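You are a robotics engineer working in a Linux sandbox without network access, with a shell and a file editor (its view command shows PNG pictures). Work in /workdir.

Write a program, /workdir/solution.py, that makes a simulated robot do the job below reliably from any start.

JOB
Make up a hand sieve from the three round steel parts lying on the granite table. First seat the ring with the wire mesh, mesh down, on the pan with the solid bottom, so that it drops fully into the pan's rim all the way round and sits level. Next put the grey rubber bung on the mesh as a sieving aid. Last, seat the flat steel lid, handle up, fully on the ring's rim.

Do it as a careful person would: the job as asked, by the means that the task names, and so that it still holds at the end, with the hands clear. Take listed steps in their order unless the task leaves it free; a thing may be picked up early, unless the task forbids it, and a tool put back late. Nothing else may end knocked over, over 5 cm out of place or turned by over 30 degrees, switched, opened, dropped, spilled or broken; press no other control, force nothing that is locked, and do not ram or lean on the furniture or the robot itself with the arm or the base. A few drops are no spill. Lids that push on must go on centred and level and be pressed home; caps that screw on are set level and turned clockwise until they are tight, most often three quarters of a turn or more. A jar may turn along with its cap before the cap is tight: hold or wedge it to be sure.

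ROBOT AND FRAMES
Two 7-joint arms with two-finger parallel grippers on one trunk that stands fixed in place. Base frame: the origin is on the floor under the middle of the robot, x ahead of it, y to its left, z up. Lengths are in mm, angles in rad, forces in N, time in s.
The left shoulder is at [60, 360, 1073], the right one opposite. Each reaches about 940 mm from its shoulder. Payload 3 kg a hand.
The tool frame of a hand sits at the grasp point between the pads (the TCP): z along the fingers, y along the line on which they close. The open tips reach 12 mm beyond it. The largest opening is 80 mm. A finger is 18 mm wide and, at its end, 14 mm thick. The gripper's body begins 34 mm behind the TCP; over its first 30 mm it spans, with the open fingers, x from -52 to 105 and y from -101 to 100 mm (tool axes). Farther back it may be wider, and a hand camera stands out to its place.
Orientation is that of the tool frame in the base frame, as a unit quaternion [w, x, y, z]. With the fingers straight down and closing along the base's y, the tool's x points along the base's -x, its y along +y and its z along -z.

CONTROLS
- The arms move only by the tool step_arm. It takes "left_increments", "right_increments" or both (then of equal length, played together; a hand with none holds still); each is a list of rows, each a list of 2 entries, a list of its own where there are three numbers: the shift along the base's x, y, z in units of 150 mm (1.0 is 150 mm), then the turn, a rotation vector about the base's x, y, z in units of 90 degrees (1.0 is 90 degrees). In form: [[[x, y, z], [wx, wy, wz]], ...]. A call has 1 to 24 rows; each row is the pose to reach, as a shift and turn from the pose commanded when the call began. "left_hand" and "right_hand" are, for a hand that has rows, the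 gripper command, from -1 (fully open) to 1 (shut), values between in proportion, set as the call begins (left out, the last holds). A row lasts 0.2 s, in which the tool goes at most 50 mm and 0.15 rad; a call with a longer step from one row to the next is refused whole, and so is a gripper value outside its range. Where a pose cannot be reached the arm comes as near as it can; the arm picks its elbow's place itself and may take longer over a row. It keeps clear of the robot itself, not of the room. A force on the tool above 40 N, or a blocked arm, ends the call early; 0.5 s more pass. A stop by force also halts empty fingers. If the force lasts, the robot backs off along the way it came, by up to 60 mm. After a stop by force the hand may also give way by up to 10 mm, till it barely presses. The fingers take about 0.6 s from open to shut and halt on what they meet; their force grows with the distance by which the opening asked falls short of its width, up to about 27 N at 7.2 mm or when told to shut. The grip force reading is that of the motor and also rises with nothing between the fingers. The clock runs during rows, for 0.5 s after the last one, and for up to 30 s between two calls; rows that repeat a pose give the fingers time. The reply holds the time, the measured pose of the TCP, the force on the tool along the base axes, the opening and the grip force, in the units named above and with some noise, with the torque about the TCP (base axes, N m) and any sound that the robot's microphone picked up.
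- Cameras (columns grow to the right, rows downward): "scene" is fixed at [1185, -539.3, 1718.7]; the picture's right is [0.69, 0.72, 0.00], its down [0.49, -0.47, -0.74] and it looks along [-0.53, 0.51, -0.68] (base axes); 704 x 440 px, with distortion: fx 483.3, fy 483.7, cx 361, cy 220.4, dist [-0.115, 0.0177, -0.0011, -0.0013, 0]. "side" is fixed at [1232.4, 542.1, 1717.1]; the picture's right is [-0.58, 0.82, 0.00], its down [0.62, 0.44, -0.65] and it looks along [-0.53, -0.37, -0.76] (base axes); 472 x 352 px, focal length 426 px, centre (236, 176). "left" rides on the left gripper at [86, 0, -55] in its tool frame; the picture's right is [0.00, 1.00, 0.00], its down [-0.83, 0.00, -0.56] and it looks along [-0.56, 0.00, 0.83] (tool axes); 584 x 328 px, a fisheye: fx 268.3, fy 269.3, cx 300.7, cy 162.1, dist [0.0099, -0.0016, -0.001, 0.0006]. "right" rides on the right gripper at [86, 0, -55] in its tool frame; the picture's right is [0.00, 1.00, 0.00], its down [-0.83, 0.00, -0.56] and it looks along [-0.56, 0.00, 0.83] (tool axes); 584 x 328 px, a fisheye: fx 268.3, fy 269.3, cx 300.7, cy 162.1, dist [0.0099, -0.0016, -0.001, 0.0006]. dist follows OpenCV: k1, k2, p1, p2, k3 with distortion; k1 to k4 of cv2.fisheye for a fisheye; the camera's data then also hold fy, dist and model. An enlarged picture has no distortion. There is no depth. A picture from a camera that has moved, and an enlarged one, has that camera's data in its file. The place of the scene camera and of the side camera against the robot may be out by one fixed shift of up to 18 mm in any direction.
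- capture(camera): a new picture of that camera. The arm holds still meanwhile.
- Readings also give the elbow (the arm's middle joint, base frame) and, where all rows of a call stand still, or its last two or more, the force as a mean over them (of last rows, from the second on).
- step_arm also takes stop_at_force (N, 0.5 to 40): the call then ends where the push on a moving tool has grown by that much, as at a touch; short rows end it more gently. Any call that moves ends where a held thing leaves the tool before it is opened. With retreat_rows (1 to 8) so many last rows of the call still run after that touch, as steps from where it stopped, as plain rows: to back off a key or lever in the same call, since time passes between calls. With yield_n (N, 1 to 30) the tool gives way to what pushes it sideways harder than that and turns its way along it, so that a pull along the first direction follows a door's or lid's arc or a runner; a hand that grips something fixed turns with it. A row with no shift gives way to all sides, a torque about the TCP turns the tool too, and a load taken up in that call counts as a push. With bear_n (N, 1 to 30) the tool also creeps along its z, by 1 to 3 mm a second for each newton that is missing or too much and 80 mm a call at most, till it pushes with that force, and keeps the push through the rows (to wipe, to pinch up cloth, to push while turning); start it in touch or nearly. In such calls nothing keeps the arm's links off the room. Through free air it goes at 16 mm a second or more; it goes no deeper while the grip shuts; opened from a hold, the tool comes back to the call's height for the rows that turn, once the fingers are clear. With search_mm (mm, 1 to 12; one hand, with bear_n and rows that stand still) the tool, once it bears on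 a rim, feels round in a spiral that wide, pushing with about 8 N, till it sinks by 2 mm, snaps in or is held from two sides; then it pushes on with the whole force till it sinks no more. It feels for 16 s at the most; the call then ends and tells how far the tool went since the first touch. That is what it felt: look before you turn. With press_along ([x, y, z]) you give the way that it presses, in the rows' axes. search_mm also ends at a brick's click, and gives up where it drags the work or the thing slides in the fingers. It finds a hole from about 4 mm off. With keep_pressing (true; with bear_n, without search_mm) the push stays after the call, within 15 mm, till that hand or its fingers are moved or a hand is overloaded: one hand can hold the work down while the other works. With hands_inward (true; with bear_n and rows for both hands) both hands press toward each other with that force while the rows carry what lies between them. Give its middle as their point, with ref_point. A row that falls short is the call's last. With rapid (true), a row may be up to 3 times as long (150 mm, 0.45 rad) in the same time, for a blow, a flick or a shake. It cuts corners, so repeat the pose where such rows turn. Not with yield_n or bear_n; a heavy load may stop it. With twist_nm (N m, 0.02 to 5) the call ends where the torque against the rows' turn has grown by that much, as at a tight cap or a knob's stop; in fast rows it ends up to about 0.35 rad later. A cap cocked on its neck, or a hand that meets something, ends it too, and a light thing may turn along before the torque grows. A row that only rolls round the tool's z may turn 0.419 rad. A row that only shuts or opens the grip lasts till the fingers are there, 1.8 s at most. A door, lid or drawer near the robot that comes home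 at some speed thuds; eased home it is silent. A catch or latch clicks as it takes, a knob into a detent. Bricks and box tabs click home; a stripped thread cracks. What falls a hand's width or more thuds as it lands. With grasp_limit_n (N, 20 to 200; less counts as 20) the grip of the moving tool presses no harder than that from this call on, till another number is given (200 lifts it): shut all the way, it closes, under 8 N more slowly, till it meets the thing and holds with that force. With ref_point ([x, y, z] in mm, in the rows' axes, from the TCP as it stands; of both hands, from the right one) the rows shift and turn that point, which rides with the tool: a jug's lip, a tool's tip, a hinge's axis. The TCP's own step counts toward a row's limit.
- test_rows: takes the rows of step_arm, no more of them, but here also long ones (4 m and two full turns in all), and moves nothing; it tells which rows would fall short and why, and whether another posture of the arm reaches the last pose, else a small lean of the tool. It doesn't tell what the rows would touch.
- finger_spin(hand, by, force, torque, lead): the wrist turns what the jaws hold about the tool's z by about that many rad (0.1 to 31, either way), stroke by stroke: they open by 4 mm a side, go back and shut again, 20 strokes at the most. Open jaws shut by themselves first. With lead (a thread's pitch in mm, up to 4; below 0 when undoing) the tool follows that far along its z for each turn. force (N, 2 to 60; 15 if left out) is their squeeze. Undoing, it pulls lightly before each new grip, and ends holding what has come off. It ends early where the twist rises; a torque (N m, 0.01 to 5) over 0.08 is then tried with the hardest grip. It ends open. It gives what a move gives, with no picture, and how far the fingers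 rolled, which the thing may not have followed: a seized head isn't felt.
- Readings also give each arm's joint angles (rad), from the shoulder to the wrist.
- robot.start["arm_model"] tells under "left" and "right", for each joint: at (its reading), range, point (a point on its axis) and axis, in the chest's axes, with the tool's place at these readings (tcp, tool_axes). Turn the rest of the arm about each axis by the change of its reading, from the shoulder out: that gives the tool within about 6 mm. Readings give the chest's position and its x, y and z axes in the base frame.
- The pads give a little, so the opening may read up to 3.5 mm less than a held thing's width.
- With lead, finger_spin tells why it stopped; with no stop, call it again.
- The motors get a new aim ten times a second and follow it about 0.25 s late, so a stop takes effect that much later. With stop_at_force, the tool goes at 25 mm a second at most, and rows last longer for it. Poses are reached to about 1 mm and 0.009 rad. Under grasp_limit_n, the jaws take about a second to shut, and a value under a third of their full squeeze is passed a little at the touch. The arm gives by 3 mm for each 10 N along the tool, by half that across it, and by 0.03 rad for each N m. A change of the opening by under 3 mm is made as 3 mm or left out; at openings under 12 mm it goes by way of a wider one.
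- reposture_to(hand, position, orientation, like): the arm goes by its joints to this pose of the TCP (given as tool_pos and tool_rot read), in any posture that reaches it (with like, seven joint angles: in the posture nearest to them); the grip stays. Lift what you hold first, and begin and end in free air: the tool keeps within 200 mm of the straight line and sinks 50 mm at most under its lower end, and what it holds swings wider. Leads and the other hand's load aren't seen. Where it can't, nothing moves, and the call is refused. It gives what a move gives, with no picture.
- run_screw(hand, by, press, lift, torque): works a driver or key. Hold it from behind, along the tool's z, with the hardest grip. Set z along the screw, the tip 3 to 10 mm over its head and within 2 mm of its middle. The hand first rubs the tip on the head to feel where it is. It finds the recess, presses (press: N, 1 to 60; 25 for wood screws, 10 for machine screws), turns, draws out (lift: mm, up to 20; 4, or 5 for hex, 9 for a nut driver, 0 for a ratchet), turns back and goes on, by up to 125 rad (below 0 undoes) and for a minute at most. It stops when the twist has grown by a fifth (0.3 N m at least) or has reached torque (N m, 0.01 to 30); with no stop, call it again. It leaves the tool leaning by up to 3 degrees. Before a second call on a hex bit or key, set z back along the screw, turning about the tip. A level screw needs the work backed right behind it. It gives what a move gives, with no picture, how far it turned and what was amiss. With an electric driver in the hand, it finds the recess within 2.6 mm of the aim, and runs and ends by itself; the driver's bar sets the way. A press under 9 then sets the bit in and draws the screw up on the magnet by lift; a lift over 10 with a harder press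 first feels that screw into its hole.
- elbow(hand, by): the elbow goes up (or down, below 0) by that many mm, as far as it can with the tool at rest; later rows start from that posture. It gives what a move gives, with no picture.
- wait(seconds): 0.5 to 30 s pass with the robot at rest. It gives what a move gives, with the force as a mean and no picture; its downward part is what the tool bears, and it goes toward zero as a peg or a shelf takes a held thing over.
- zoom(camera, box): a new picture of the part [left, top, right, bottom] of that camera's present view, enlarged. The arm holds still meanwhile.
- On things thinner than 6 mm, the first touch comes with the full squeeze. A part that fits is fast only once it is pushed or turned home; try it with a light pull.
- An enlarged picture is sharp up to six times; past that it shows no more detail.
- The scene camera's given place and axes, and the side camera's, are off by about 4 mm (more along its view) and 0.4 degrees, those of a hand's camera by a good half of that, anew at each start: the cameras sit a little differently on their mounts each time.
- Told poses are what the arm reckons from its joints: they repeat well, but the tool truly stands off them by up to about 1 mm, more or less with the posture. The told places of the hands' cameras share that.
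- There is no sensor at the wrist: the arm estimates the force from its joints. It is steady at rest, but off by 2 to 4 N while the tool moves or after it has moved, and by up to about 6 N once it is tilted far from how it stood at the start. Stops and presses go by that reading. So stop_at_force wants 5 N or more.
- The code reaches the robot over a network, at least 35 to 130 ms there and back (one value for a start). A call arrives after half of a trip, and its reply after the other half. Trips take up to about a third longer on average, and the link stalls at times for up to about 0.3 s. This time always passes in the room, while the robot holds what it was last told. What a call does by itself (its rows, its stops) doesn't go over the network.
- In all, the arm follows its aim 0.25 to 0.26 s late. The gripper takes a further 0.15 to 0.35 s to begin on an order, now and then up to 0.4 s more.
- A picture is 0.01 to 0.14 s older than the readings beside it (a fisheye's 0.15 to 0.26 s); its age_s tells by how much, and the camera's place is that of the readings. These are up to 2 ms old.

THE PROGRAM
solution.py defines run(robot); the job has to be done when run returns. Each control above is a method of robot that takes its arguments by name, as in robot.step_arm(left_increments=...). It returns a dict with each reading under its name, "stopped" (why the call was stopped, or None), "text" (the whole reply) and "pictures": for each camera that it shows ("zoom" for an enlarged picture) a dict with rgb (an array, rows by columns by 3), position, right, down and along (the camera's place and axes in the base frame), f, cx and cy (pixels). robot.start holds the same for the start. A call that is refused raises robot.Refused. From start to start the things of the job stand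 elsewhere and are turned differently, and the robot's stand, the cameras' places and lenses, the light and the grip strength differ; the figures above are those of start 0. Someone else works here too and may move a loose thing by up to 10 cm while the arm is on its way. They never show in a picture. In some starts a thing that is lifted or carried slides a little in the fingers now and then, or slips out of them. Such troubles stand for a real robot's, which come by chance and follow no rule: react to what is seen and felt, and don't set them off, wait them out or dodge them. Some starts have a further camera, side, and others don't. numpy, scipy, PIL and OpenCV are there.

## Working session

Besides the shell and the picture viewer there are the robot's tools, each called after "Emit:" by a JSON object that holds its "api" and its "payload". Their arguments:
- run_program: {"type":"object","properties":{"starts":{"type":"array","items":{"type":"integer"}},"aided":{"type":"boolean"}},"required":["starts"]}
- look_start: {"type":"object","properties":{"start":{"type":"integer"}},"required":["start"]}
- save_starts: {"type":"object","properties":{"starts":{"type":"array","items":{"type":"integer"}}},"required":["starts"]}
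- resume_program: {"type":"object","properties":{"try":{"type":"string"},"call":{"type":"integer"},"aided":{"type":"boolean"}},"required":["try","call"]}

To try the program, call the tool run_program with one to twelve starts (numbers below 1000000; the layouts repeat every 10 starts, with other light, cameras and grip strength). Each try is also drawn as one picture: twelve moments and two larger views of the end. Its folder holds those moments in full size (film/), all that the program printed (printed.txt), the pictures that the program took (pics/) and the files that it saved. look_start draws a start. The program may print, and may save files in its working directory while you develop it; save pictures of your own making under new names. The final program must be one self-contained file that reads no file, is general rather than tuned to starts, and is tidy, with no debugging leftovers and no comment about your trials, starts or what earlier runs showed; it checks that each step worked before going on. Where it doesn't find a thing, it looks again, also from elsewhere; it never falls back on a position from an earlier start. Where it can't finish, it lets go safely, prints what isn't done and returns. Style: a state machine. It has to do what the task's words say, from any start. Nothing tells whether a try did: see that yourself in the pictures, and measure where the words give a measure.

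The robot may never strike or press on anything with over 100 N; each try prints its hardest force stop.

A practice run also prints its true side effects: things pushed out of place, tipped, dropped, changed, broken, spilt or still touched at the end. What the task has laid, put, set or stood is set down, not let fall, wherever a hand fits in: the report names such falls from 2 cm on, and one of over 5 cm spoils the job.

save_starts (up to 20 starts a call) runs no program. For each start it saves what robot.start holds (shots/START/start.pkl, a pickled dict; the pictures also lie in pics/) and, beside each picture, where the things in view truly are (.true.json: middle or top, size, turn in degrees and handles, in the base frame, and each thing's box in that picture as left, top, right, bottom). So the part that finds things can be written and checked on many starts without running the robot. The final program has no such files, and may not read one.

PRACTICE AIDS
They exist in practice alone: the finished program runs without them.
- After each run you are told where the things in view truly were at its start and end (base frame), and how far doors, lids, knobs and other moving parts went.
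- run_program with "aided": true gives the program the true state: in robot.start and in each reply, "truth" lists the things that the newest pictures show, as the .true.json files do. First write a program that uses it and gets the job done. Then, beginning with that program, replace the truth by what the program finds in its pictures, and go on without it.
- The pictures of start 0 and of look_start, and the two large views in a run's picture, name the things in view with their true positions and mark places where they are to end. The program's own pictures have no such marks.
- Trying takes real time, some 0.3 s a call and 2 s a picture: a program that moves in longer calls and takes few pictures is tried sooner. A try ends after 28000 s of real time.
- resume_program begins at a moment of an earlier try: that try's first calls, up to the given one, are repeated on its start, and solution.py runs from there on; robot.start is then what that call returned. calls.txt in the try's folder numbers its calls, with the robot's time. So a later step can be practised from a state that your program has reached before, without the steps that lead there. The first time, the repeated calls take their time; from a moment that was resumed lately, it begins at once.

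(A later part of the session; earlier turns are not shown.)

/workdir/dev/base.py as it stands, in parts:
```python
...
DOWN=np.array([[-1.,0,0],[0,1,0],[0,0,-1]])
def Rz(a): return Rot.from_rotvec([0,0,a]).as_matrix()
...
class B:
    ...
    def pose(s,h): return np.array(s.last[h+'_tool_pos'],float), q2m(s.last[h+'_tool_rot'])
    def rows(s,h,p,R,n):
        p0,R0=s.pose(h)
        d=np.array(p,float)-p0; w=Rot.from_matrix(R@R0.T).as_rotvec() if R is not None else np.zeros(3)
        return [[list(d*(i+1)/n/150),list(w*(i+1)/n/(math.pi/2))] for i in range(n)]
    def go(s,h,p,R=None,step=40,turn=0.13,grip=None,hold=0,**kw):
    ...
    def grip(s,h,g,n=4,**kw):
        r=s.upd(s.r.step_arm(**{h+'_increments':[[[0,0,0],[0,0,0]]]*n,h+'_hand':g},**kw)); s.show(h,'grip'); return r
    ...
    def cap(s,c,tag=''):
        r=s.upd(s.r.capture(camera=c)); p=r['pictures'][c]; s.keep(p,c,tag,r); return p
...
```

View /workdir/v/a.png

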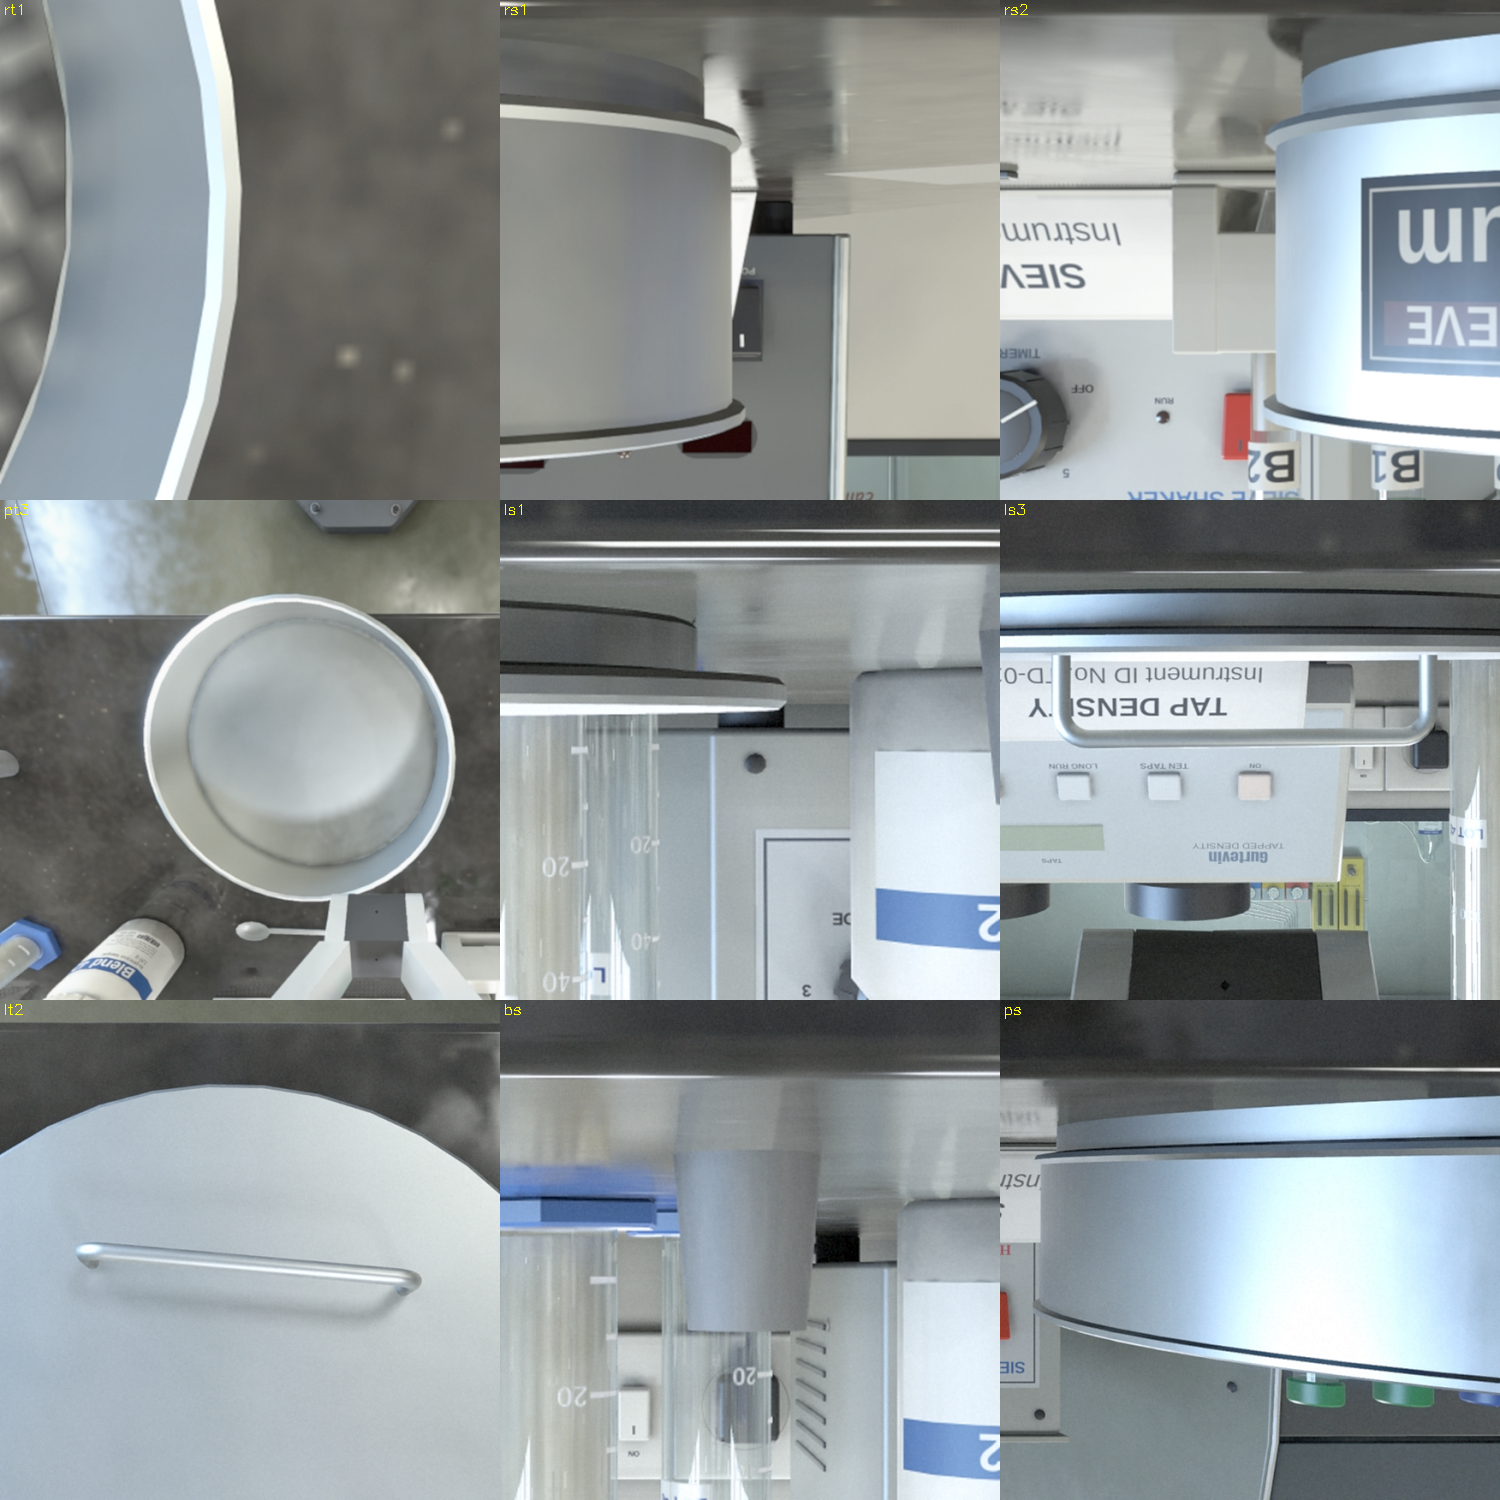

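```bash
cd /workdir; cat > dev/geo2.py <<'EOF'
import pickle,sys,cv2,numpy as np
S=pickle.load(open('runs/005_start2/shots.pkl','rb'))
D={s['tag']:s['pic'] for s in S}
def ray(p,u,v,k=584/500):
    u=(u+.5)*k-.5; v=(v+.5)*k-.5
    d=p['right']*(u-p['cx'])/p['f']+p['down']*(v-p['cy'])/p['f']+p['along']; return d/np.linalg.norm(d)
def sil(t,u,v,c):
    p=D[t]; d=ray(p,u,v); o=p['position']; s=((np.array(c)-o[:2])@d[:2])/(d[:2]@d[:2]); X=o+s*d
    return round(float(np.linalg.norm(X[:2]-c)),2), round(float(X[2]),2)
def pl(t,u,v,z):
    p=D[t]; d=ray(p,u,v); o=p['position']; return (o+d*(z-o[2])/d[2]).round(2)
c=(693,327)
for n,a,b in [('skirt',(204,90),(302,90)),('flange',(241,142),(265,138)),('wall',(232,280),(276,280)),('bead',(246,410),(263,406))]:
    print(n,sil('rs1',*a,c),sil('rs2',*b,c))
c=(715,-404)
print('lid skirt',sil('ls1',196,150,c),'plate',sil('ls1',286,185,c),sil('ls1',286,207,c))
c=(701,-255)
print('bung',sil('bs',175,152,c),sil('bs',323,152,c),sil('bs',187,330,c),sil('bs',308,330,c))
for u in (70,210,226,241): print(pl('rt1',u,190,930))
print('handle',pl('lt2',77,252,900),pl('lt2',421,281,900),pl('lt2',250,255,900),pl('lt2',250,272,900))
def px(t,u,v,x):
    p=D[t]; d=ray(p,u,v); o=p['position']; return (o+d*(x-o[0])/d[0]).round(2)
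print('handle side',px('ls3',250,230,655),px('ls3',250,246,655),px('ls3',54,180,658),px('ls3',70,180,658),px('ls3',419,180,652),px('ls3',436,180,652))
print('lid front',[px('ls3',225,v,x)[2] for v,x in((90,620),(128,620),(134,609),(148,609),(158,612))])
print('ring front',[px('rs2',499,v,x)[2] for v,x in((33,600),(95,600),(103,595),(115,595),(432,595),(440,595),(452,595))])
ims=[cv2.resize(D[t]['rgb'][y:y+130,x:x+130,::-1],None,fx=3.5,fy=3.5,interpolation=cv2.INTER_CUBIC) for t,x,y in(('rs1',190,100),('rs2',280,420),('ls1',220,150))]
cv2.imwrite('v/a.png',np.hstack(ims))
EOF
python3 dev/geo2.py
```

```text
skirt (94.5, 870.68) (94.43, 870.84)
flange (100.64, 880.4) (100.66, 879.83)
wall (99.03, 904.67) (98.94, 904.91)
bead (101.24, 927.51) (101.19, 927.1)
lid skirt (93.48, 871.4) plate (105.04, 876.49) (105.03, 879.45)
bung (11.68, 867.4) (10.12, 867.45) (9.87, 893.73) (7.97, 893.66)
[684.89 406.49 930.  ]
[684.93 423.31 930.  ]
[684.93 425.24 930.  ]
[684.94 427.04 930.  ]
handle [ 650.28 -439.33  900.  ] [ 656.78 -358.89  900.  ] [ 650.92 -398.97  900.  ] [ 654.77 -398.95  900.  ]
handle side [ 655.   -399.04  896.14] [ 655.   -399.05  899.59] [ 658.   -441.84  885.34] [ 658.   -438.33  885.35] [ 652.   -363.11  885.36] [ 652.   -359.5   885.37]
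lid front [np.float64(868.49), np.float64(875.46), np.float64(876.91), np.float64(879.33), np.float64(881.03)]
ring front [np.float64(871.3), np.float64(879.76), np.float64(881.45), np.float64(883.05), np.float64(925.17), np.float64(926.23), np.float64(927.83)]
```

View /workdir/v/a.png

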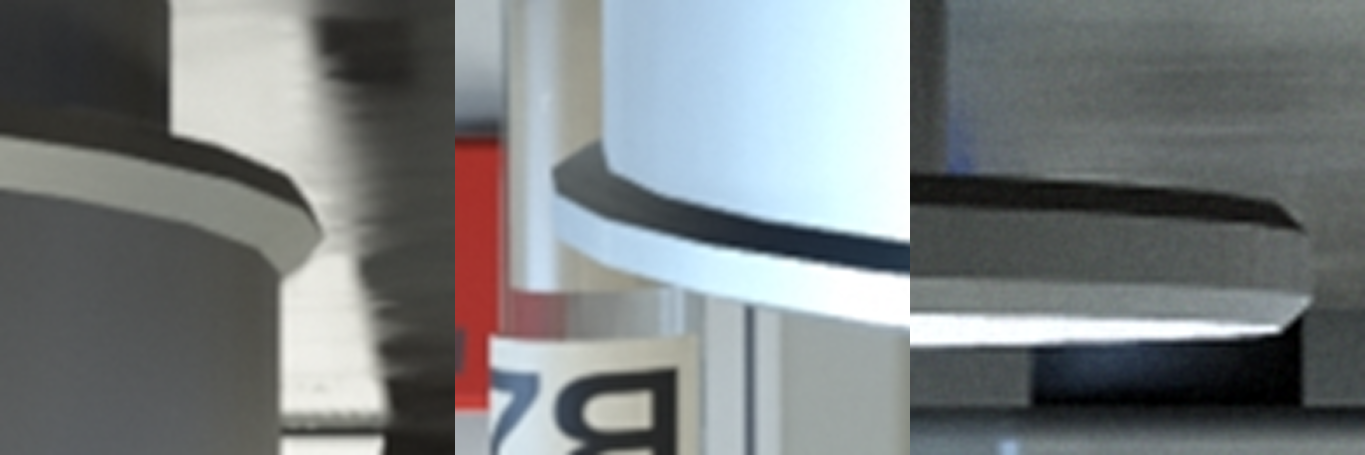

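```bash
cd /workdir; cat > dev/e4.py <<'EOF'
def run(robot):
    import sys
    sys.stdout=open('log.txt','w')
    b=B(robot); T=b.truth
    def tr(n):
        b.cap('scene'); t=T[n]; print('   TRUE',t['centre'],t['yaw'],t['tilt'],t['foot_top_z'],t.get('handles'))
    for p in ([780,90,1000],[700,0,1000]):
        r=robot.test_rows(right_increments=[[[float(x) for x in q] for q in row] for row in b.rows('right',p,Rz(-1)@DOWN,3)]); print({k:v for k,v in r.items() if k!='pictures'})
    b.go('right',[700,-330,1000],DOWN,grip=0.25)
    for along,lean,up in ((0,0,1.5),(0,0,-1),(32,0,1.5),(0,0.17,1),(0,0.3,1)):
        tr('sieve lid')
        print('TEST',along,lean,up)
        lid=np.array(T['sieve lid']['centre']); hd=np.array(T['sieve lid']['handles'][0])
        d=(hd-lid); d[2]=0; d/=np.linalg.norm(d); a=math.atan2(d[1],d[0])-math.pi/2; a=(a+math.pi/2)%math.pi-math.pi/2
        t=np.cross([0,0,1],d)
        R=Rot.from_rotvec(t*lean).as_matrix()@Rz(a)@DOWN
        g=hd+t*along
        b.go('right',[g[0],g[1],925],R,grip=0.7)
        b.go('right',[g[0],g[1],903],R)
        b.go('right',[g[0],g[1],888],R,step=1,stop_at_force=6)
        z=b.pose('right')[0][2]+up
        b.go('right',[g[0],g[1],z],R)
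        b.grip('right',1,n=5)
        b.go('right',[g[0],g[1],z+50],R,step=10); tr('sieve lid')
        p=b.cap('right')
        b.go('right',[g[0]-20,g[1]+30,z+50],R,step=20); b.go('right',[g[0],g[1],z+50],R,step=20,hold=10); tr('sieve lid')
        b.go('right',[g[0],g[1],z+1],R,step=10,stop_at_force=8)
        b.grip('right',0.5)
        b.go('right',[g[0],g[1],930],R)
EOF
cat dev/base.py dev/e4.py > solution.py
```

```text
(no output)
```

Emit:
{"api": "run_program", "payload": {"starts": [4], "aided": true}}

```text
start 4: the program ran to its end; ended at 100 s after 78 calls; force stops 0; side effects: none; picture: runs/006_start4/film.png
truly, at the start (base frame, mm): test sieve middle [698.0, 330.0, 900.0], turned -32.0 degrees; pan sieve rim top [695.0, -45.0, 922.0], turned -5.0 degrees; rubber bung middle [633.0, -217.0, 883.0], turned 49.0 degrees; sieve lid middle [720.0, -370.0, 886.0], turned 180.0 degrees; 850 micron sieve rim top [698.0, 330.0, 922.0], turned -116.0 degrees; receiver pan middle [695.0, -45.0, 900.0], turned 15.0 degrees; screw cap middle [888.0, -170.0, 965.0], turned -97.0 degrees; measuring cylinder middle [885.0, -290.0, 970.0], turned -86.0 degrees; sample jar middle [888.0, -170.0, 920.0], turned -97.0 degrees
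truly, at the end (base frame, mm): test sieve middle [698.0, 330.0, 900.0], turned -32.0 degrees; pan sieve rim top [695.0, -45.0, 922.0], turned -5.0 degrees; rubber bung middle [633.0, -217.0, 883.0], turned 49.0 degrees; sieve lid middle [719.0, -368.0, 886.0], turned 178.0 degrees; 850 micron sieve rim top [698.0, 330.0, 922.0], turned -116.0 degrees; measuring cylinder middle [885.0, -290.0, 970.0], turned -86.0 degrees; sample jar middle [888.0, -170.0, 920.0], turned -97.0 degrees; screw cap middle [888.0, -170.0, 965.0], turned -97.0 degrees; lint free wipe middle [891.0, -464.0, 871.0], its own corners [[945.0, -399.0, 871.0], [847.0, -399.0, 871.0], [838.0, -527.0, 872.0], [937.0, -528.0, 871.0]], 100% lying open; measuring cylinder middle [970.0, -245.0, 970.0], turned -95.0 degrees; receiver pan middle [695.0, -45.0, 900.0], turned 15.0 degrees; tent sign middle [984.0, -454.0, 896.0], turned -94.0 degrees; lab spoon middle [870.0, -6.0, 872.0], turned -92.0 degrees; weighing boat middle [885.0, -600.0, 880.0], turned 46.0 degrees; tapped density tester on button middle [1076.0, -385.0, 956.0], slid to -0.0 (shut 0.0, open 2.0); sieve shaker amplitude knob middle [1039.0, -128.0, 972.0], turned to 0.0 degrees (shut 0.0, open 180.0)
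truly, parts that move: tapped density tester on button slides from 0 (shut) to 2 (open) mm: -0 at the start, -0 to -0 on the way, -0 at the end; tapped density tester ten taps button slides from 0 (shut) to 2 (open) mm: -0 at the start, -0 to -0 on the way, -0 at the end; sieve shaker amplitude knob turns from 0 (shut) to 180 (open) degrees: 0 at the start, 0 to 0 on the way, 0 at the end
```

```bash
cd /workdir; d=$(ls -d runs/* | tail -1); head -2 $d/log.txt | cut -c1-900; tail -n +3 $d/log.txt | sed -E 's/ M \[[^]]*\]//; s/go right //' | cut -c1-170
```

```text
{'stopped': None, 'text': 'right hand would fall short: row 3 (row 3: the arm is stretched; short by 70.0 mm and 0.157 rad; no clear posture reaches the last pose from here)', 'right hand would fall short': 'row 3 (row 3: the arm is stretched; short by 70.0 mm and 0.157 rad; no clear posture reaches the last pose from here)', 'truth': [{'name': 'test sieve', 'centre': [698.0, 330.0, 900.0], 'size': [205.0, 204.0, 60.0], 'yaw': -32.0, 'tilt': 0, 'foot_top_z': [870.0, 930.0]}, {'name': 'pan sieve rim', 'top': [695.0, -45.0, 922.0], 'size': [194.0, 194.0], 'yaw': -5.0}, {'name': 'rubber bung', 'centre': [633.0, -217.0, 883.0], 'size': [22.0, 22.0, 26.0], 'yaw': 49.0, 'tilt': 0, 'foot_top_z': [870.0, 896.0]}, {'name': 'sieve lid', 'centre': [720.0, -370.0, 886.0], 'size': [212.0, 212.0, 33.0], 'yaw': 180.0, 'tilt': 0, 'foot_top_z': [870.0, 903.0], 'handles': [[720.0, -310.0, 900.0]]}, {'name
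{'stopped': None, 'text': 'every row is in reach', 'every row is in reach': '', 'truth': [{'name': 'test sieve', 'centre': [698.0, 330.0, 900.0], 'size': [205.0, 204.0, 60.0], 'yaw': -32.0, 'tilt': 0, 'foot_top_z': [870.0, 930.0]}, {'name': 'pan sieve rim', 'top': [695.0, -45.0, 922.0], 'size': [194.0, 194.0], 'yaw': -5.0}, {'name': 'rubber bung', 'centre': [633.0, -217.0, 883.0], 'size': [22.0, 22.0, 26.0], 'yaw': 49.0, 'tilt': 0, 'foot_top_z': [870.0, 896.0]}, {'name': 'sieve lid', 'centre': [720.0, -370.0, 886.0], 'size': [212.0, 212.0, 33.0], 'yaw': 180.0, 'tilt': 0, 'foot_top_z': [870.0, 903.0], 'handles': [[720.0, -310.0, 900.0]]}, {'name': '850 micron sieve rim', 'top': [698.0, 330.0, 922.0], 'size': [194.0, 194.0], 'yaw': -116.0}, {'name': 'receiver pan', 'centre': [695.0, -45.0, 900.0], 'size': [205.0, 204.0, 60.0], 'yaw': 15.0, 'tilt': 0, 'foot_top_z': [870.0, 930.0]}, {'name':
t 3.0 [700.2, -329.3, 1000.0] [0.0, 0.0, 1.0, 0.0] F [-0.3, -0.4, -0.7] w 29.6 0.1 stop None
   TRUE [720.0, -370.0, 886.0] 180.0 0 [870.0, 903.0] [[720.0, -310.0, 900.0]]
TEST 0 0 1.5
t 4.8 [719.4, -310.6, 925.4] [0.0, 0.0, 1.0, 0.0] F [0.5, 0.1, -1.0] w 11.6 0.0 stop None
t 5.7 [720.6, -310.1, 902.7] [0.0, 0.0, 1.0, 0.0] F [1.0, 0.8, 0.3] w 11.6 0.1 stop None
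t 8.9 [719.7, -309.8, 893.9] [0.0, 0.0, 1.0, 0.0] F [0.0, -1.0, 1.7] w 11.6 0.1 stop stopped in row 13 (right hand): the force on the tool changed by as much as was asked
t 9.7 [719.9, -309.9, 894.8] [0.0, 0.0, 1.0, 0.0] F [-0.5, -1.0, 1.4] w 11.6 0.0 stop None
grip right t 11.7 [719.9, -309.8, 895.1] [0.002, 0.0, 1.0, 0.0] F [-0.3, -0.1, 2.6] w 3.2 43.0 stop None
t 13.4 [720.0, -310.5, 945.4] [-0.003, 0.0, 1.0, -0.002] F [0.2, -0.5, -3.1] w 3.2 42.9 stop None
   TRUE [720.0, -369.0, 931.0] 180.0 5 [904.0, 958.0] [[720.0, -310.0, 950.0]]
t 14.5 [700.1, -280.2, 945.8] [0.001, 0.001, 1.0, 0.002] F [0.5, -0.9, -2.6] w 3.2 42.8 stop None
t 17.5 [719.9, -310.0, 944.7] [0.0, 0.0, 1.0, 0.0] F [0.8, 0.2, -2.2] w 3.2 42.7 stop None
   TRUE [720.0, -368.0, 930.0] -180.0 6 [903.0, 957.0] [[720.0, -310.0, 949.0]]
t 20.0 [720.2, -309.3, 896.7] [0.0, 0.0, 1.0, -0.003] F [0.2, -1.5, 0.9] w 3.2 42.4 stop None
grip right t 21.8 [720.4, -309.4, 896.6] [0.0, 0.0, 1.0, 0.002] F [-0.7, -1.6, 0.9] w 20.0 0.0 stop None
t 23.3 [720.6, -309.2, 929.9] [0.0, 0.0, 1.0, -0.003] F [0.1, -0.1, 0.7] w 20.0 0.1 stop None
   TRUE [720.0, -369.0, 886.0] 180.0 0 [870.0, 903.0] [[720.0, -309.0, 900.0]]
TEST 0 0 -1
t 24.6 [719.8, -309.8, 924.6] [0.0, 0.0, 1.0, 0.002] F [-0.2, 0.4, -0.6] w 12.0 0.1 stop None
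t 25.4 [720.1, -308.0, 903.4] [0.0, -0.001, 1.0, -0.003] F [0.2, -1.1, -0.4] w 12.0 0.1 stop None
t 28.8 [720.1, -309.5, 894.0] [-0.001, 0.0, 1.0, 0.002] F [0.2, 0.6, 0.8] w 12.0 0.1 stop stopped in row 14 (right hand): the force on the tool changed by as much as was 
t 29.5 [720.1, -309.5, 894.0] [-0.001, 0.0, 1.0, 0.001] F [0.0, 0.6, 2.7] w 12.0 0.0 stop None
grip right t 31.5 [720.0, -308.5, 893.8] [0.0, 0.0, 1.0, 0.001] F [1.2, 0.0, 3.1] w 3.4 42.5 stop None
t 33.0 [719.5, -309.3, 942.0] [0.0, 0.0, 1.0, -0.003] F [0.2, 0.0, -2.6] w 3.2 42.6 stop None
   TRUE [720.0, -369.0, 934.0] 180.0 0 [918.0, 951.0] [[720.0, -309.0, 948.0]]
t 34.1 [700.9, -279.0, 942.6] [0.001, 0.001, 1.0, 0.001] F [1.1, 0.3, -1.5] w 3.2 43.7 stop None
t 37.1 [719.5, -309.1, 943.0] [0.001, 0.001, 1.0, 0.001] F [0.8, -0.8, -3.0] w 3.2 42.6 stop None
   TRUE [719.0, -369.0, 935.0] 180.0 0 [918.0, 952.0] [[720.0, -309.0, 949.0]]
t 39.7 [719.5, -308.5, 894.5] [0.001, -0.004, 1.0, -0.002] F [-1.2, -0.4, -2.2] w 3.2 43.0 stop None
grip right t 41.4 [719.5, -308.5, 894.5] [0.001, -0.004, 1.0, -0.001] F [-1.0, -0.8, -0.6] w 20.4 0.0 stop None
t 42.2 [720.1, -309.3, 929.5] [-0.004, 0.001, 1.0, -0.002] F [0.7, -0.7, 0.4] w 20.4 0.1 stop None
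   TRUE [720.0, -368.0, 886.0] -180.0 0 [870.0, 903.0] [[720.0, -308.0, 900.0]]
TEST 32 0 1.5
t 43.5 [688.3, -308.6, 925.5] [0.001, 0.001, 1.0, 0.003] F [0.8, 0.5, -0.8] w 12.4 0.1 stop None
t 44.3 [687.4, -307.1, 903.1] [0.002, 0.001, 1.0, -0.002] F [0.3, 2.3, 0.8] w 12.4 0.1 stop None
t 47.7 [688.0, -308.0, 894.0] [0.001, 0.001, 1.0, -0.001] F [1.1, -0.4, 0.0] w 12.4 0.0 stop stopped in row 14 (right hand): the force on the tool changed by as much as w
t 48.5 [688.1, -308.1, 895.0] [0.0, -0.003, 1.0, 0.004] F [-0.1, -0.1, -0.6] w 12.4 0.0 stop None
grip right t 50.4 [688.2, -308.1, 895.0] [0.001, -0.004, 1.0, 0.003] F [0.7, -0.2, -0.6] w 3.6 42.7 stop None
t 52.2 [687.9, -307.5, 945.3] [-0.002, 0.0, 1.0, -0.001] F [-0.2, 0.2, -3.8] w 3.6 43.0 stop None
   TRUE [720.0, -368.0, 936.0] -180.0 0 [919.0, 954.0] [[720.0, -308.0, 950.0]]
t 53.3 [668.0, -278.5, 945.6] [-0.002, 0.0, 1.0, -0.002] F [0.4, -1.3, -3.6] w 3.6 43.2 stop None
t 56.2 [687.8, -307.8, 945.7] [0.002, 0.0, 1.0, 0.001] F [0.4, 0.3, -2.5] w 3.6 43.6 stop None
   TRUE [720.0, -368.0, 937.0] -180.0 1 [919.0, 954.0] [[720.0, -308.0, 951.0]]
t 58.8 [688.8, -308.3, 896.4] [0.002, 0.0, 1.0, 0.001] F [0.7, 0.8, -2.4] w 3.6 43.2 stop None
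grip right t 60.6 [688.8, -308.1, 896.5] [0.002, 0.004, 1.0, 0.001] F [0.2, -0.1, -0.5] w 19.6 0.0 stop None
t 61.5 [687.6, -308.2, 930.9] [-0.003, 0.0, 1.0, 0.0] F [0.0, 0.7, 0.1] w 19.6 0.1 stop None
   TRUE [720.0, -368.0, 886.0] 180.0 0 [870.0, 903.0] [[721.0, -308.0, 900.0]]
TEST 0 0.17 1
t 63.0 [721.3, -307.9, 924.7] [-0.001, 0.004, 0.996, -0.085] F [0.5, 0.9, -1.5] w 11.6 0.1 stop None
t 63.8 [720.7, -307.9, 902.8] [-0.001, 0.009, 0.996, -0.084] F [1.4, -0.8, 0.0] w 11.6 0.0 stop None
t 66.4 [720.8, -307.8, 897.1] [-0.002, 0.009, 0.996, -0.084] F [0.4, -0.8, -0.8] w 11.6 0.0 stop stopped in row 10 (right hand): the force on the tool changed by as much 
t 67.2 [720.8, -308.7, 898.2] [-0.002, 0.009, 0.996, -0.084] F [0.1, 0.0, -1.5] w 11.6 0.0 stop None
grip right t 69.1 [721.6, -308.0, 898.2] [0.002, 0.009, 0.996, -0.086] F [0.1, 0.1, -1.1] w 3.2 43.3 stop None
t 70.7 [720.7, -308.3, 947.5] [-0.002, 0.01, 0.996, -0.084] F [0.6, -0.4, -2.7] w 3.2 42.9 stop None
   TRUE [719.0, -365.0, 926.0] 179.0 9 [892.0, 960.0] [[720.0, -308.0, 949.0]]
t 72.5 [701.0, -278.1, 948.4] [0.0, 0.005, 0.996, -0.086] F [0.3, -0.5, -2.5] w 3.2 42.8 stop None
t 75.5 [720.5, -308.0, 948.3] [-0.001, 0.01, 0.996, -0.085] F [0.2, 1.2, -2.4] w 3.2 42.9 stop None
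   TRUE [719.0, -365.0, 927.0] 179.0 9 [892.0, 961.0] [[720.0, -308.0, 950.0]]
t 78.1 [721.2, -307.7, 899.5] [0.0, 0.01, 0.996, -0.086] F [-0.2, 0.6, -0.7] w 3.2 43.0 stop None
grip right t 79.8 [721.2, -307.7, 899.5] [-0.001, 0.01, 0.996, -0.086] F [0.0, 0.8, 0.4] w 20.0 0.0 stop None
t 80.6 [721.6, -308.3, 929.9] [0.0, 0.005, 0.997, -0.082] F [-0.9, -1.1, -0.2] w 20.0 0.1 stop None
   TRUE [719.0, -367.0, 886.0] 179.0 0 [870.0, 903.0] [[721.0, -307.0, 900.0]]
TEST 0 0.3 1
t 82.1 [720.9, -306.7, 924.7] [-0.003, 0.017, 0.989, -0.15] F [-0.1, -0.5, -0.2] w 12.0 0.0 stop None
t 83.0 [720.3, -307.4, 903.8] [-0.003, 0.017, 0.989, -0.15] F [1.0, -0.2, -1.1] w 12.0 0.1 stop None
t 85.3 [721.0, -307.0, 899.5] [-0.003, 0.017, 0.989, -0.149] F [1.1, -0.5, -0.9] w 12.0 0.0 stop stopped in row 9 (right hand): the force on the tool changed by as much a
t 86.1 [720.8, -307.0, 900.4] [-0.003, 0.017, 0.989, -0.15] F [1.1, -0.7, -1.6] w 12.0 0.0 stop None
grip right t 88.5 [720.8, -307.1, 900.3] [-0.002, 0.016, 0.989, -0.15] F [1.7, -0.4, -1.4] w 3.2 43.4 stop None
t 90.2 [720.7, -306.8, 950.0] [-0.003, 0.017, 0.989, -0.15] F [1.2, -0.3, -4.3] w 3.2 42.6 stop None
   TRUE [720.0, -361.0, 920.0] 178.0 16 [876.0, 965.0] [[721.0, -307.0, 950.0]]
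t 91.5 [701.0, -277.1, 950.5] [-0.002, 0.017, 0.989, -0.15] F [1.4, -1.2, -2.8] w 3.2 42.9 stop None
t 94.4 [721.6, -306.3, 950.9] [-0.002, 0.017, 0.989, -0.15] F [1.3, -0.3, -3.4] w 3.2 43.2 stop None
   TRUE [721.0, -361.0, 921.0] 178.0 16 [876.0, 966.0] [[722.0, -307.0, 950.0]]
t 97.1 [720.7, -307.6, 901.5] [-0.003, 0.017, 0.989, -0.148] F [0.8, -0.6, -1.6] w 3.2 43.4 stop None
grip right t 98.8 [720.7, -307.6, 901.5] [-0.003, 0.017, 0.989, -0.148] F [0.8, -0.8, -0.3] w 20.0 0.1 stop None
t 99.9 [720.8, -306.9, 930.0] [-0.002, 0.017, 0.988, -0.151] F [0.6, -0.3, -0.9] w 20.0 0.2 stop None
```

```bash
cd /workdir; df -h . | tail -1; cat > dev/head.py <<'EOF'
"""Make up a hand sieve: mesh ring on the pan, rubber bung on the mesh, lid on the ring.

One hand carries a part while the other hand's camera measures both that part and the rim it
has to enter, from one standpoint, so that the camera's own errors cancel. Every step is checked.
After a setback the table is surveyed again and the work goes on from what is found there.
Lengths are in mm, angles in rad, all in the robot's base frame unless said otherwise.
"""
import math
from dataclasses import dataclass, replace

import cv2
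import numpy as np
from scipy.spatial.transform import Rotation

UP = np.array([0.0, 0.0, 1.0])

# The parts. A round part's origin is the middle of its top: the rim's crest or the lid's face.
NOMINAL_TABLE_Z = 870.0
WALL_RADIUS = 99.0
SKIRT_DEPTH = 8.0
HEIGHT = {"pan": 60.0, "ring": 60.0, "lid": 12.0}
MESH_DEPTH = 49.0
HANDLE_OFFSET, HANDLE_HALF_LENGTH, HANDLE_RISE, HANDLE_WIRE = 60.0, 38.5, 19.0, 1.9
BUNG_HEIGHT, BUNG_FOOT_RADIUS, BUNG_TOP_RADIUS = 26.0, 11.0, 9.0

# The robot.
HANDS = ("left", "right")
OTHER = {"left": "right", "right": "left"}
SIDE = {"left": 1.0, "right": -1.0}
SHOULDER = {hand: np.array([60.0, 360.0 * SIDE[hand], 1073.0]) for hand in HANDS}
FINGERS_DOWN = np.diag([-1.0, 1.0, -1.0])
FINGERTIP = 12.0
CAMERA_IN_TOOL = np.array([86.0, 0.0, -55.0])
CAMERA_TILT = math.radians(34.0)


class Setback(Exception):
    """A step did not work as it should; the message says what was seen or felt."""


# ---------------------------------------------------------------------------------- geometry

def unit(v):
    return v / np.maximum(np.linalg.norm(v, axis=-1, keepdims=True), 1e-9)


def turn(rotation_vector):
    return Rotation.from_rotvec(rotation_vector).as_matrix()


def turn_vector(matrix):
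    return Rotation.from_matrix(matrix).as_rotvec()


def tipping(axis):
    """The shortest turn that takes the vertical to this axis."""
    hinge = np.cross(UP, axis)
    return turn(unit(hinge) * math.atan2(np.linalg.norm(hinge), axis[2]))


def heading(angle):
    return np.stack([np.cos(angle), np.sin(angle), np.zeros_like(angle)], axis=-1)


def bearing(v):
    return math.atan2(v[1], v[0])


def wrap(angle):
    return (angle + math.pi) % math.tau - math.pi


def flat_distance(a, b):
    return math.hypot(a[0] - b[0], a[1] - b[1])


@dataclass(frozen=True)
class Pose:
    """A place and an orientation; the columns of rot are the axes."""
    pos: np.ndarray
    rot: np.ndarray

    def __matmul__(self, other):
        return Pose(self.to_base(other.pos), self.rot @ other.rot)

    def inverse(self):
        return Pose(-self.rot.T @ self.pos, self.rot.T)

    def to_base(self, points):
        return points @ self.rot.T + self.pos

    def to_local(self, points):
        return (points - self.pos) @ self.rot

    def shifted(self, shift):
        return Pose(self.pos + shift, self.rot)

    def at_height(self, z):
        return self.shifted(UP * (z - self.pos[2]))

    @property
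    def axis(self):
        return self.rot[:, 2]

    @property
    def tilt(self):
        return math.acos(min(1.0, abs(self.rot[2, 2])))


def level(pos, angle=0.0):
    return Pose(np.array(pos, float), turn(UP * angle))


EOF
cat > dev/motion.py <<'EOF'
# ------------------------------------------------------------------------------------ motion

def stretch(hand, tool):
    """How far the wrist is from the shoulder with the tool at this pose."""
    to_flange = tool.pos - 207.0 * tool.axis - SHOULDER[hand]
    along = to_flange @ tool.axis
    return math.hypot(along, np.linalg.norm(to_flange - along * tool.axis) - 88.0)


def wrist_roll(hand, tool):
    """The tool's turn about the vertical, from the middle of what the wrist allows."""
    closing = (tipping(-tool.axis).T @ tool.rot)[:, 1]
    middle = bearing(tool.pos - SHOULDER[hand]) - SIDE[hand] * math.pi / 4
    return wrap(bearing(closing) - math.pi / 2 - middle)


MAX_STRETCH = 700.0
MAX_ROLL = math.radians(145.0)


def reachable(hand, tool):
    return stretch(hand, tool) <= MAX_STRETCH and abs(wrist_roll(hand, tool)) <= MAX_ROLL


def pulled_in(hand, tool):
    """This pose, drawn toward the shoulder as far as it takes to be within reach."""
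    inward = heading(bearing(SHOULDER[hand] - tool.pos))
    for _ in range(80):
        if stretch(hand, tool) <= MAX_STRETCH:
            break
        tool = tool.shifted(5.0 * inward)
    return tool


def camera_post(camera_pos, yaw, pitch):
    """The tool pose that puts its camera here, looking toward yaw, pitch from straight down."""
    rot = turn(UP * yaw) @ turn([0.0, CAMERA_TILT - pitch, 0.0]) @ FINGERS_DOWN
    return Pose(camera_pos - rot @ CAMERA_IN_TOOL, rot)


def sweep(hand, start, goal, step, pivot=np.zeros(3), ease=False):
    """Poses from start to goal, turning the way the wrist allows.

    The pivot, a point in the tool frame, goes in a straight line.
    """
    yaw = wrist_roll(hand, goal) - wrist_roll(hand, start)
    yaw += wrap(bearing(goal.pos - SHOULDER[hand]) - bearing(start.pos - SHOULDER[hand]))
    rest = turn_vector(start.rot.T @ turn(-UP * yaw) @ goal.rot)
    first, last = start.to_base(pivot), goal.to_base(pivot)
    angle = abs(yaw) + np.linalg.norm(rest)
    length = np.linalg.norm(last - first) + angle * np.linalg.norm(pivot)
    count = max(1, math.ceil(max(length / step, angle / 0.13) * (1.15 if ease else 1.0)))
    shares = np.arange(1, count + 1) / count
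    if ease and count > 3:
        speeds = np.minimum(1.0, np.minimum(np.arange(count) + 0.7, np.arange(count)[::-1] + 0.7) / 2)
        speeds = np.insert(speeds, count // 2, 1.0)
        shares = np.cumsum(speeds) / speeds.sum()
    poses = []
    for share in shares:
        rot = turn(UP * yaw * share) @ start.rot @ turn(rest * share)
        poses.append(Pose(first + (last - first) * share - rot @ pivot, rot))
    return poses


class Arms:
    """The robot's controls in terms of absolute poses."""

    ROWS_PER_CALL = 20

    def __init__(self, robot):
        self.robot = robot
        self.reading = robot.start
        self.aim = {hand: self.tool(hand) for hand in HANDS}

    def tool(self, hand):
        w, x, y, z = self.reading[hand + "_tool_rot"]
        return Pose(np.array(self.reading[hand + "_tool_pos"], float),
                    Rotation.from_quat([x, y, z, w]).as_matrix())

    def opening(self, hand):
        return self.reading[hand + "_gripper_width"]

    def route(self, hand, goals, step=40.0, **options):
        poses, start = [], self.aim[hand]
        for goal in goals:
            poses += sweep(hand, start, goal, step, **options)
            start = goal
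        return poses

    def play(self, routes, openings=None, **options):
        """Follow the routes, one for each hand named. Returns why it stopped early, or None."""
        count = max(len(route) for route in routes.values())
        routes = {hand: route + route[-1:] * (count - len(route)) for hand, route in routes.items()}
        for first in range(0, count, self.ROWS_PER_CALL):
            call = dict(options)
            for hand, route in routes.items():
                poses, aim = route[first:first + self.ROWS_PER_CALL], self.aim[hand]
                call[hand + "_increments"] = [
                    [((pose.pos - aim.pos) / 150.0).tolist(),
                     (turn_vector(pose.rot @ aim.rot.T) / (math.pi / 2)).tolist()] for pose in poses]
                if openings and hand in openings:
                    call[hand + "_hand"] = 1.0 - openings[hand] / 40.0
            self.reading = self.robot.step_arm(**call)
            stopped = self.reading["stopped"]
            for hand, route in routes.items():
                aim, tool = route[first:first + self.ROWS_PER_CALL][-1], self.tool(hand)
                missed = (np.linalg.norm(tool.pos - aim.pos) > 8.0
                          or np.linalg.norm(turn_vector(tool.rot @ aim.rot.T)) > 0.05)
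                self.aim[hand] = tool if stopped or missed else aim
                if missed and not stopped:
                    stopped = f"the {hand} arm fell short of its goal"
            if stopped:
                return stopped
        return None

    def move(self, hand, *goals, opening=None, **options):
        stopped = self.play({hand: self.route(hand, goals, **options)},
                            None if opening is None else {hand: opening})
        if stopped:
            raise Setback(stopped)

    def feel(self, hand, goal, step, force):
        """Creep toward the goal. Returns why it stopped before it, or None."""
        return self.play({hand: self.route(hand, [goal], step)}, stop_at_force=force)

    def set_fingers(self, hand, opening):
        self.play({hand: [self.aim[hand]] * 4}, {hand: opening})

    def capture(self, camera):
        return self.robot.capture(camera=camera)["pictures"][camera]

    def zoom(self, camera, box):
        return self.robot.zoom(camera=camera, box=box)["pictures"]["zoom"]


EOF
cat > dev/spy.py <<'EOF'

# ---- development only
import json as _json, sys as _sys, time as _time
class Spy:
    def __init__(s,robot):
        s.r=robot; s.start=robot.start; s.Refused=robot.Refused; s.log=open('log.txt','w',buffering=1); s.meta=[]; s.truth={}; s.tag=''; s.last=robot.start; s.n=0
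        s.upd(robot.start)
    def upd(s,r):
        for t in r.get('truth') or []: s.truth[t['name']]=t
    def note(s,*a): print(*a,file=s.log)
    def __getattr__(s,name):
        f=getattr(s.r,name)
        def call(**kw):
            try: r=f(**kw)
            except Exception as e:
                s.note('REFUSED',name,e); raise
            s.upd(r); s.n+=1
            if name=='step_arm':
                s.last=r
                for h in ('left','right'):
                    if h+'_increments' in kw:
                        snd=[l for l in r['text'].split('\n') if 'sound' in l or 'heard' in l]
                        s.note(f"#{s.n} t{r['time_s']} {h} n{len(kw[h+'_increments'])} {r[h+'_tool_pos']} {r[h+'_tool_rot']} F{r[h+'_ft_force']} w{r[h+'_gripper_width']} g{r[h+'_gripper_force']} q{r[h+'_joint angles'][3]},{r[h+'_joint angles'][6]}",(r['stopped'] or '')[:110],*snd)
            if name in('capture','zoom'):
                fr=_sys._getframe(1); st=[]
                while fr: st.append(fr.f_code.co_name); fr=fr.f_back
                tt={t['name']:t for t in r.get('truth') or [] if t['name'] in('test sieve','receiver pan','rubber bung','sieve lid')}
                s.meta.append(dict(n=s.n,kind=name,cam=kw['camera'],tag=s.tag,stack=st[:6],truth=tt,read={k:v for k,v in s.last.items() if k.startswith(('left_','right_'))}))
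                _json.dump(s.meta,open('meta.json','w'))
                s.note(f"#{s.n} {name} {kw['camera']} pic{len(s.meta)-1} {s.tag}",' '.join(f"{k.split()[-1]}{[int(x) for x in t['centre']]}t{t['tilt']}" for k,t in tt.items()))
            return r
        return call
EOF
cat > dev/aided.py <<'EOF'
def proj(p,X):
    X=np.atleast_2d(X)-p['position']; x=X@p['right']; y=X@p['down']; z=X@p['along']
    r=np.hypot(x,y); t=np.arctan2(r,z); k=p['dist']; td=t*(1+k[0]*t**2+k[1]*t**4+k[2]*t**6+k[3]*t**8); u=x*td/np.maximum(r,1e-9); v=y*td/np.maximum(r,1e-9)
    return np.stack([p['f']*u+p['cx'],p.get('fy',p['f'])*v+p['cy']],1)
def run(robot):
    spy=Spy(robot); A=Arms(spy); T=spy.truth; Z=870.
    def cap(h,tag): spy.tag=tag; return A.capture(h)
    def zoom(h,p,c,zs,tag):
        pts=np.vstack([np.array([c[0],c[1],z])+118*heading(np.linspace(0,6.3,24)) for z in zs]); uv=proj(p,pts)
        lo=np.maximum(uv.min(0),0); hi=np.minimum(uv.max(0),[584,328]); spy.tag=tag
        return A.zoom(h,[int(lo[0]),int(lo[1]),int(hi[0]),int(hi[1])])
    C=lambda n: np.array(T[n]['centre'])
    def tool(pos,yaw,lean=0.): return Pose(np.array(pos,float),turn(UP*yaw)@turn([0,-lean,0])@FINGERS_DOWN)
    def post(h,c):
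        a=SIDE[h]*math.radians(118)
        return camera_post(np.array([c[0],c[1],Z+380])+290*heading(a),a+math.pi,math.radians(48))
    sv={h:camera_post(np.array([520,SIDE[h]*230,1250.]),0,math.radians(28)) for h in HANDS}
    A.play({h:A.route(h,[sv[h]]) for h in HANDS},{h:80 for h in HANDS})
    cap('left','survey'); cap('right','survey')
    def job():
        # ring
        for k in range(4):
            ring=C('test sieve'); pan=C('receiver pan'); phi=math.radians(135)
            g=tool(np.array([ring[0],ring[1],Z+40])+99*heading(phi),phi-math.pi/2)
            A.play({'left':A.route('left',[g.at_height(Z+130)]),'right':A.route('right',[post('right',pan)])},{'left':36,'right':80})
            cap('left','ringpre')
            if flat_distance(C('test sieve'),ring)>3: spy.note('MOVED ring',ring,C('test sieve')); continue
            A.move('left',g.at_height(Z+80))
            if A.feel('left',g,5,12): raise Setback('ring touch')
            A.set_fingers('left',0)
            po=cap('right','panobs'); zoom('right',po,pan,(Z,Z+135),'panobs')
            try:
                if flat_distance(C('receiver pan'),pan)>3: spy.note('MOVED pan',pan,C('receiver pan'))
                pan=C('receiver pan')
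                p=tool(np.array([pan[0],pan[1],Z+40+52])+99*heading(phi),phi-math.pi/2)
                A.move('left',g.shifted(UP*75),step=15); A.move('left',p.shifted(UP*23),step=25,ease=True)
                zoom('right',po,pan,(Z,Z+135),'ringhover')
                if flat_distance(C('receiver pan'),pan)>3: spy.note('MOVED pan late',pan,C('receiver pan'))
                pan=C('receiver pan'); d=pan-C('test sieve'); d[2]=0; p=A.aim['left'].shifted(d).at_height(p.pos[2])
                A.move('left',p.shifted(UP*12))
                A.feel('left',p.shifted(-UP*4),1.5,7)
                zoom('right',po,pan,(Z,Z+135),'ringdown')
            except Setback as e:
                spy.note('SLIP ring',e); A.move('left',A.aim['left'].at_height(Z+200),opening=36); cap('left','ringslip'); cap('right','ringslip'); cap('scene','ringslip')
                if T['test sieve']['tilt']>3 or C('test sieve')[2]>910: return
                continue
            A.set_fingers('left',30); A.move('left',A.aim['left'].shifted(UP*60))
            A.move('left',post('left',pan)); zoom('right',po,pan,(Z,Z+135),'ringseated'); break
        # bung
        for k in range(4):
            b=C('rubber bung'); yaw=bearing(b-SHOULDER['right'])*0.5
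            for lean in (0,.1,.2,.3,.4,.5):
                g=tool([b[0],b[1],Z+(24 if T['rubber bung']['tilt']<30 else 14)],yaw,lean)
                if reachable('right',g): break
            pre=pulled_in('right',g.shifted(-g.axis*75))
            A.move('right',pre,opening=50); cap('right','bungpre')
            if flat_distance(C('rubber bung'),b)>3: spy.note('MOVED bung',b,C('rubber bung')); continue
            A.move('right',g.shifted(-g.axis*20)); A.feel('right',g,5,12); A.set_fingers('right',0)
            po=cap('left','stackobs'); c=C('test sieve'); inward=heading(bearing(SHOULDER['right']-c))
            for off,ln in ((0,0),(20,0),(40,0),(60,0),(60,.1),(65,.17)):
                p=tool(np.array([c[0],c[1],Z+112-49+24])+off*inward,bearing(-inward),ln)
                if reachable('right',p.shifted(UP*55)): break
            try:
                A.move('right',pulled_in('right',g.at_height(Z+150)),step=20); A.move('right',p.at_height(Z+150),step=25)
                zoom('left',po,c,(Z,Z+160),'bunghover')
                A.move('right',p.shifted(UP*8),step=15); A.feel('right',p.shifted(-UP*8),1.5,7)
            except Setback as e:
                spy.note('SLIP bung',e); A.move('right',pulled_in('right',A.aim['right'].at_height(Z+200)),opening=50); cap('left','bungslip'); cap('right','bungslip'); cap('scene','bungslip')
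                if not 860<C('rubber bung')[2]<900: break
                continue
            A.set_fingers('right',40); A.move('right',pulled_in('right',A.aim['right'].shifted(UP*80)),step=20); cap('right','bungplaced'); zoom('left',po,c,(Z,Z+160),'bungplaced'); break
        # lid
        for k in range(4):
            l=C('sieve lid'); th=bearing(np.array(T['sieve lid']['handles'][0])-l); c=C('test sieve')
            lid=level([l[0],l[1],Z+12],th); best=None
            for flip in (-1,1):
              for corner in (-1,1):
                for lean in (0,.17,.3):
                    G=Pose(np.array([60,35.*corner,12.+9*math.sin(lean)]),turn([-corner*lean,0,0])@turn(UP*flip*math.pi/2)@FINGERS_DOWN)
                    if not reachable('right',lid@G): continue
                    for a in np.radians(np.arange(150,290,10)):
                        goal=level([c[0],c[1],Z+112+4],a); st=stretch('right',(goal@G).shifted(UP*22))
                        if not reachable('right',goal@G): continue
                        cost=abs(wrist_roll('right',goal@G)-wrist_roll('right',lid@G))+8*lean+max(0,st-680)*.1+max(0,st-700)
                        if best is None or cost<best[0]: best=(cost,G,goal,(flip,corner,lean,a,st))
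            _,G,goal,info=best; spy.note('lidplan',info); g=lid@G
            A.move('right',pulled_in('right',A.aim['right'].at_height(Z+200)),pulled_in('right',g.at_height(Z+200)),pulled_in('right',g.at_height(Z+120)),opening=24); cap('right','lidpre')
            if flat_distance(C('sieve lid'),l)>3: spy.note('MOVED lid',l,C('sieve lid')); continue
            A.move('right',g.shifted(UP*35)); A.feel('right',g.shifted(UP*5),5,10); A.feel('right',g.shifted(-UP*5),1,6); A.set_fingers('right',0)
            g=A.aim['right']; po=cap('left','rimobs'); zoom('left',po,c,(Z,Z+160),'rimobs'); p=goal@G
            try:
                A.move('right',g.shifted(UP*127),step=15); A.move('right',p.shifted(UP*23),step=30,pivot=G.inverse().pos,ease=True)
                zoom('left',po,c,(Z,Z+160),'lidhover')
                d=C('test sieve')-C('sieve lid'); d[2]=0; p=A.aim['right'].shifted(d).at_height(p.pos[2])
                A.move('right',p.shifted(UP*12)); A.feel('right',p.shifted(-UP*4),1.5,7)
                zoom('left',po,c,(Z,Z+160),'liddown')
            except Setback as e:
                spy.note('SLIP lid',e); A.move('right',pulled_in('right',A.aim['right'].shifted(UP*40)),opening=30); cap('left','lidslip'); cap('right','lidslip'); cap('scene','lidslip')
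                if T['sieve lid']['tilt']>3 or C('sieve lid')[2]>900: return
                continue
            A.set_fingers('right',24); A.move('right',pulled_in('right',A.aim['right'].shifted(UP*40)),step=15); A.move('right',post('right',c))
            zoom('left',po,c,(Z,Z+160),'lidseated'); po=cap('right','final'); zoom('right',po,c,(Z,Z+160),'lidseated'); break
    try: job()
    except Setback as e: spy.note('ABORT',e)
    cap('scene','end')
EOF
cat dev/head.py dev/motion.py dev/spy.py dev/aided.py > solution.py; python3 -c "import ast;ast.parse(open('solution.py').read())"
```

```text
/dev/vda        252G  1.6G   80G   2% /
```

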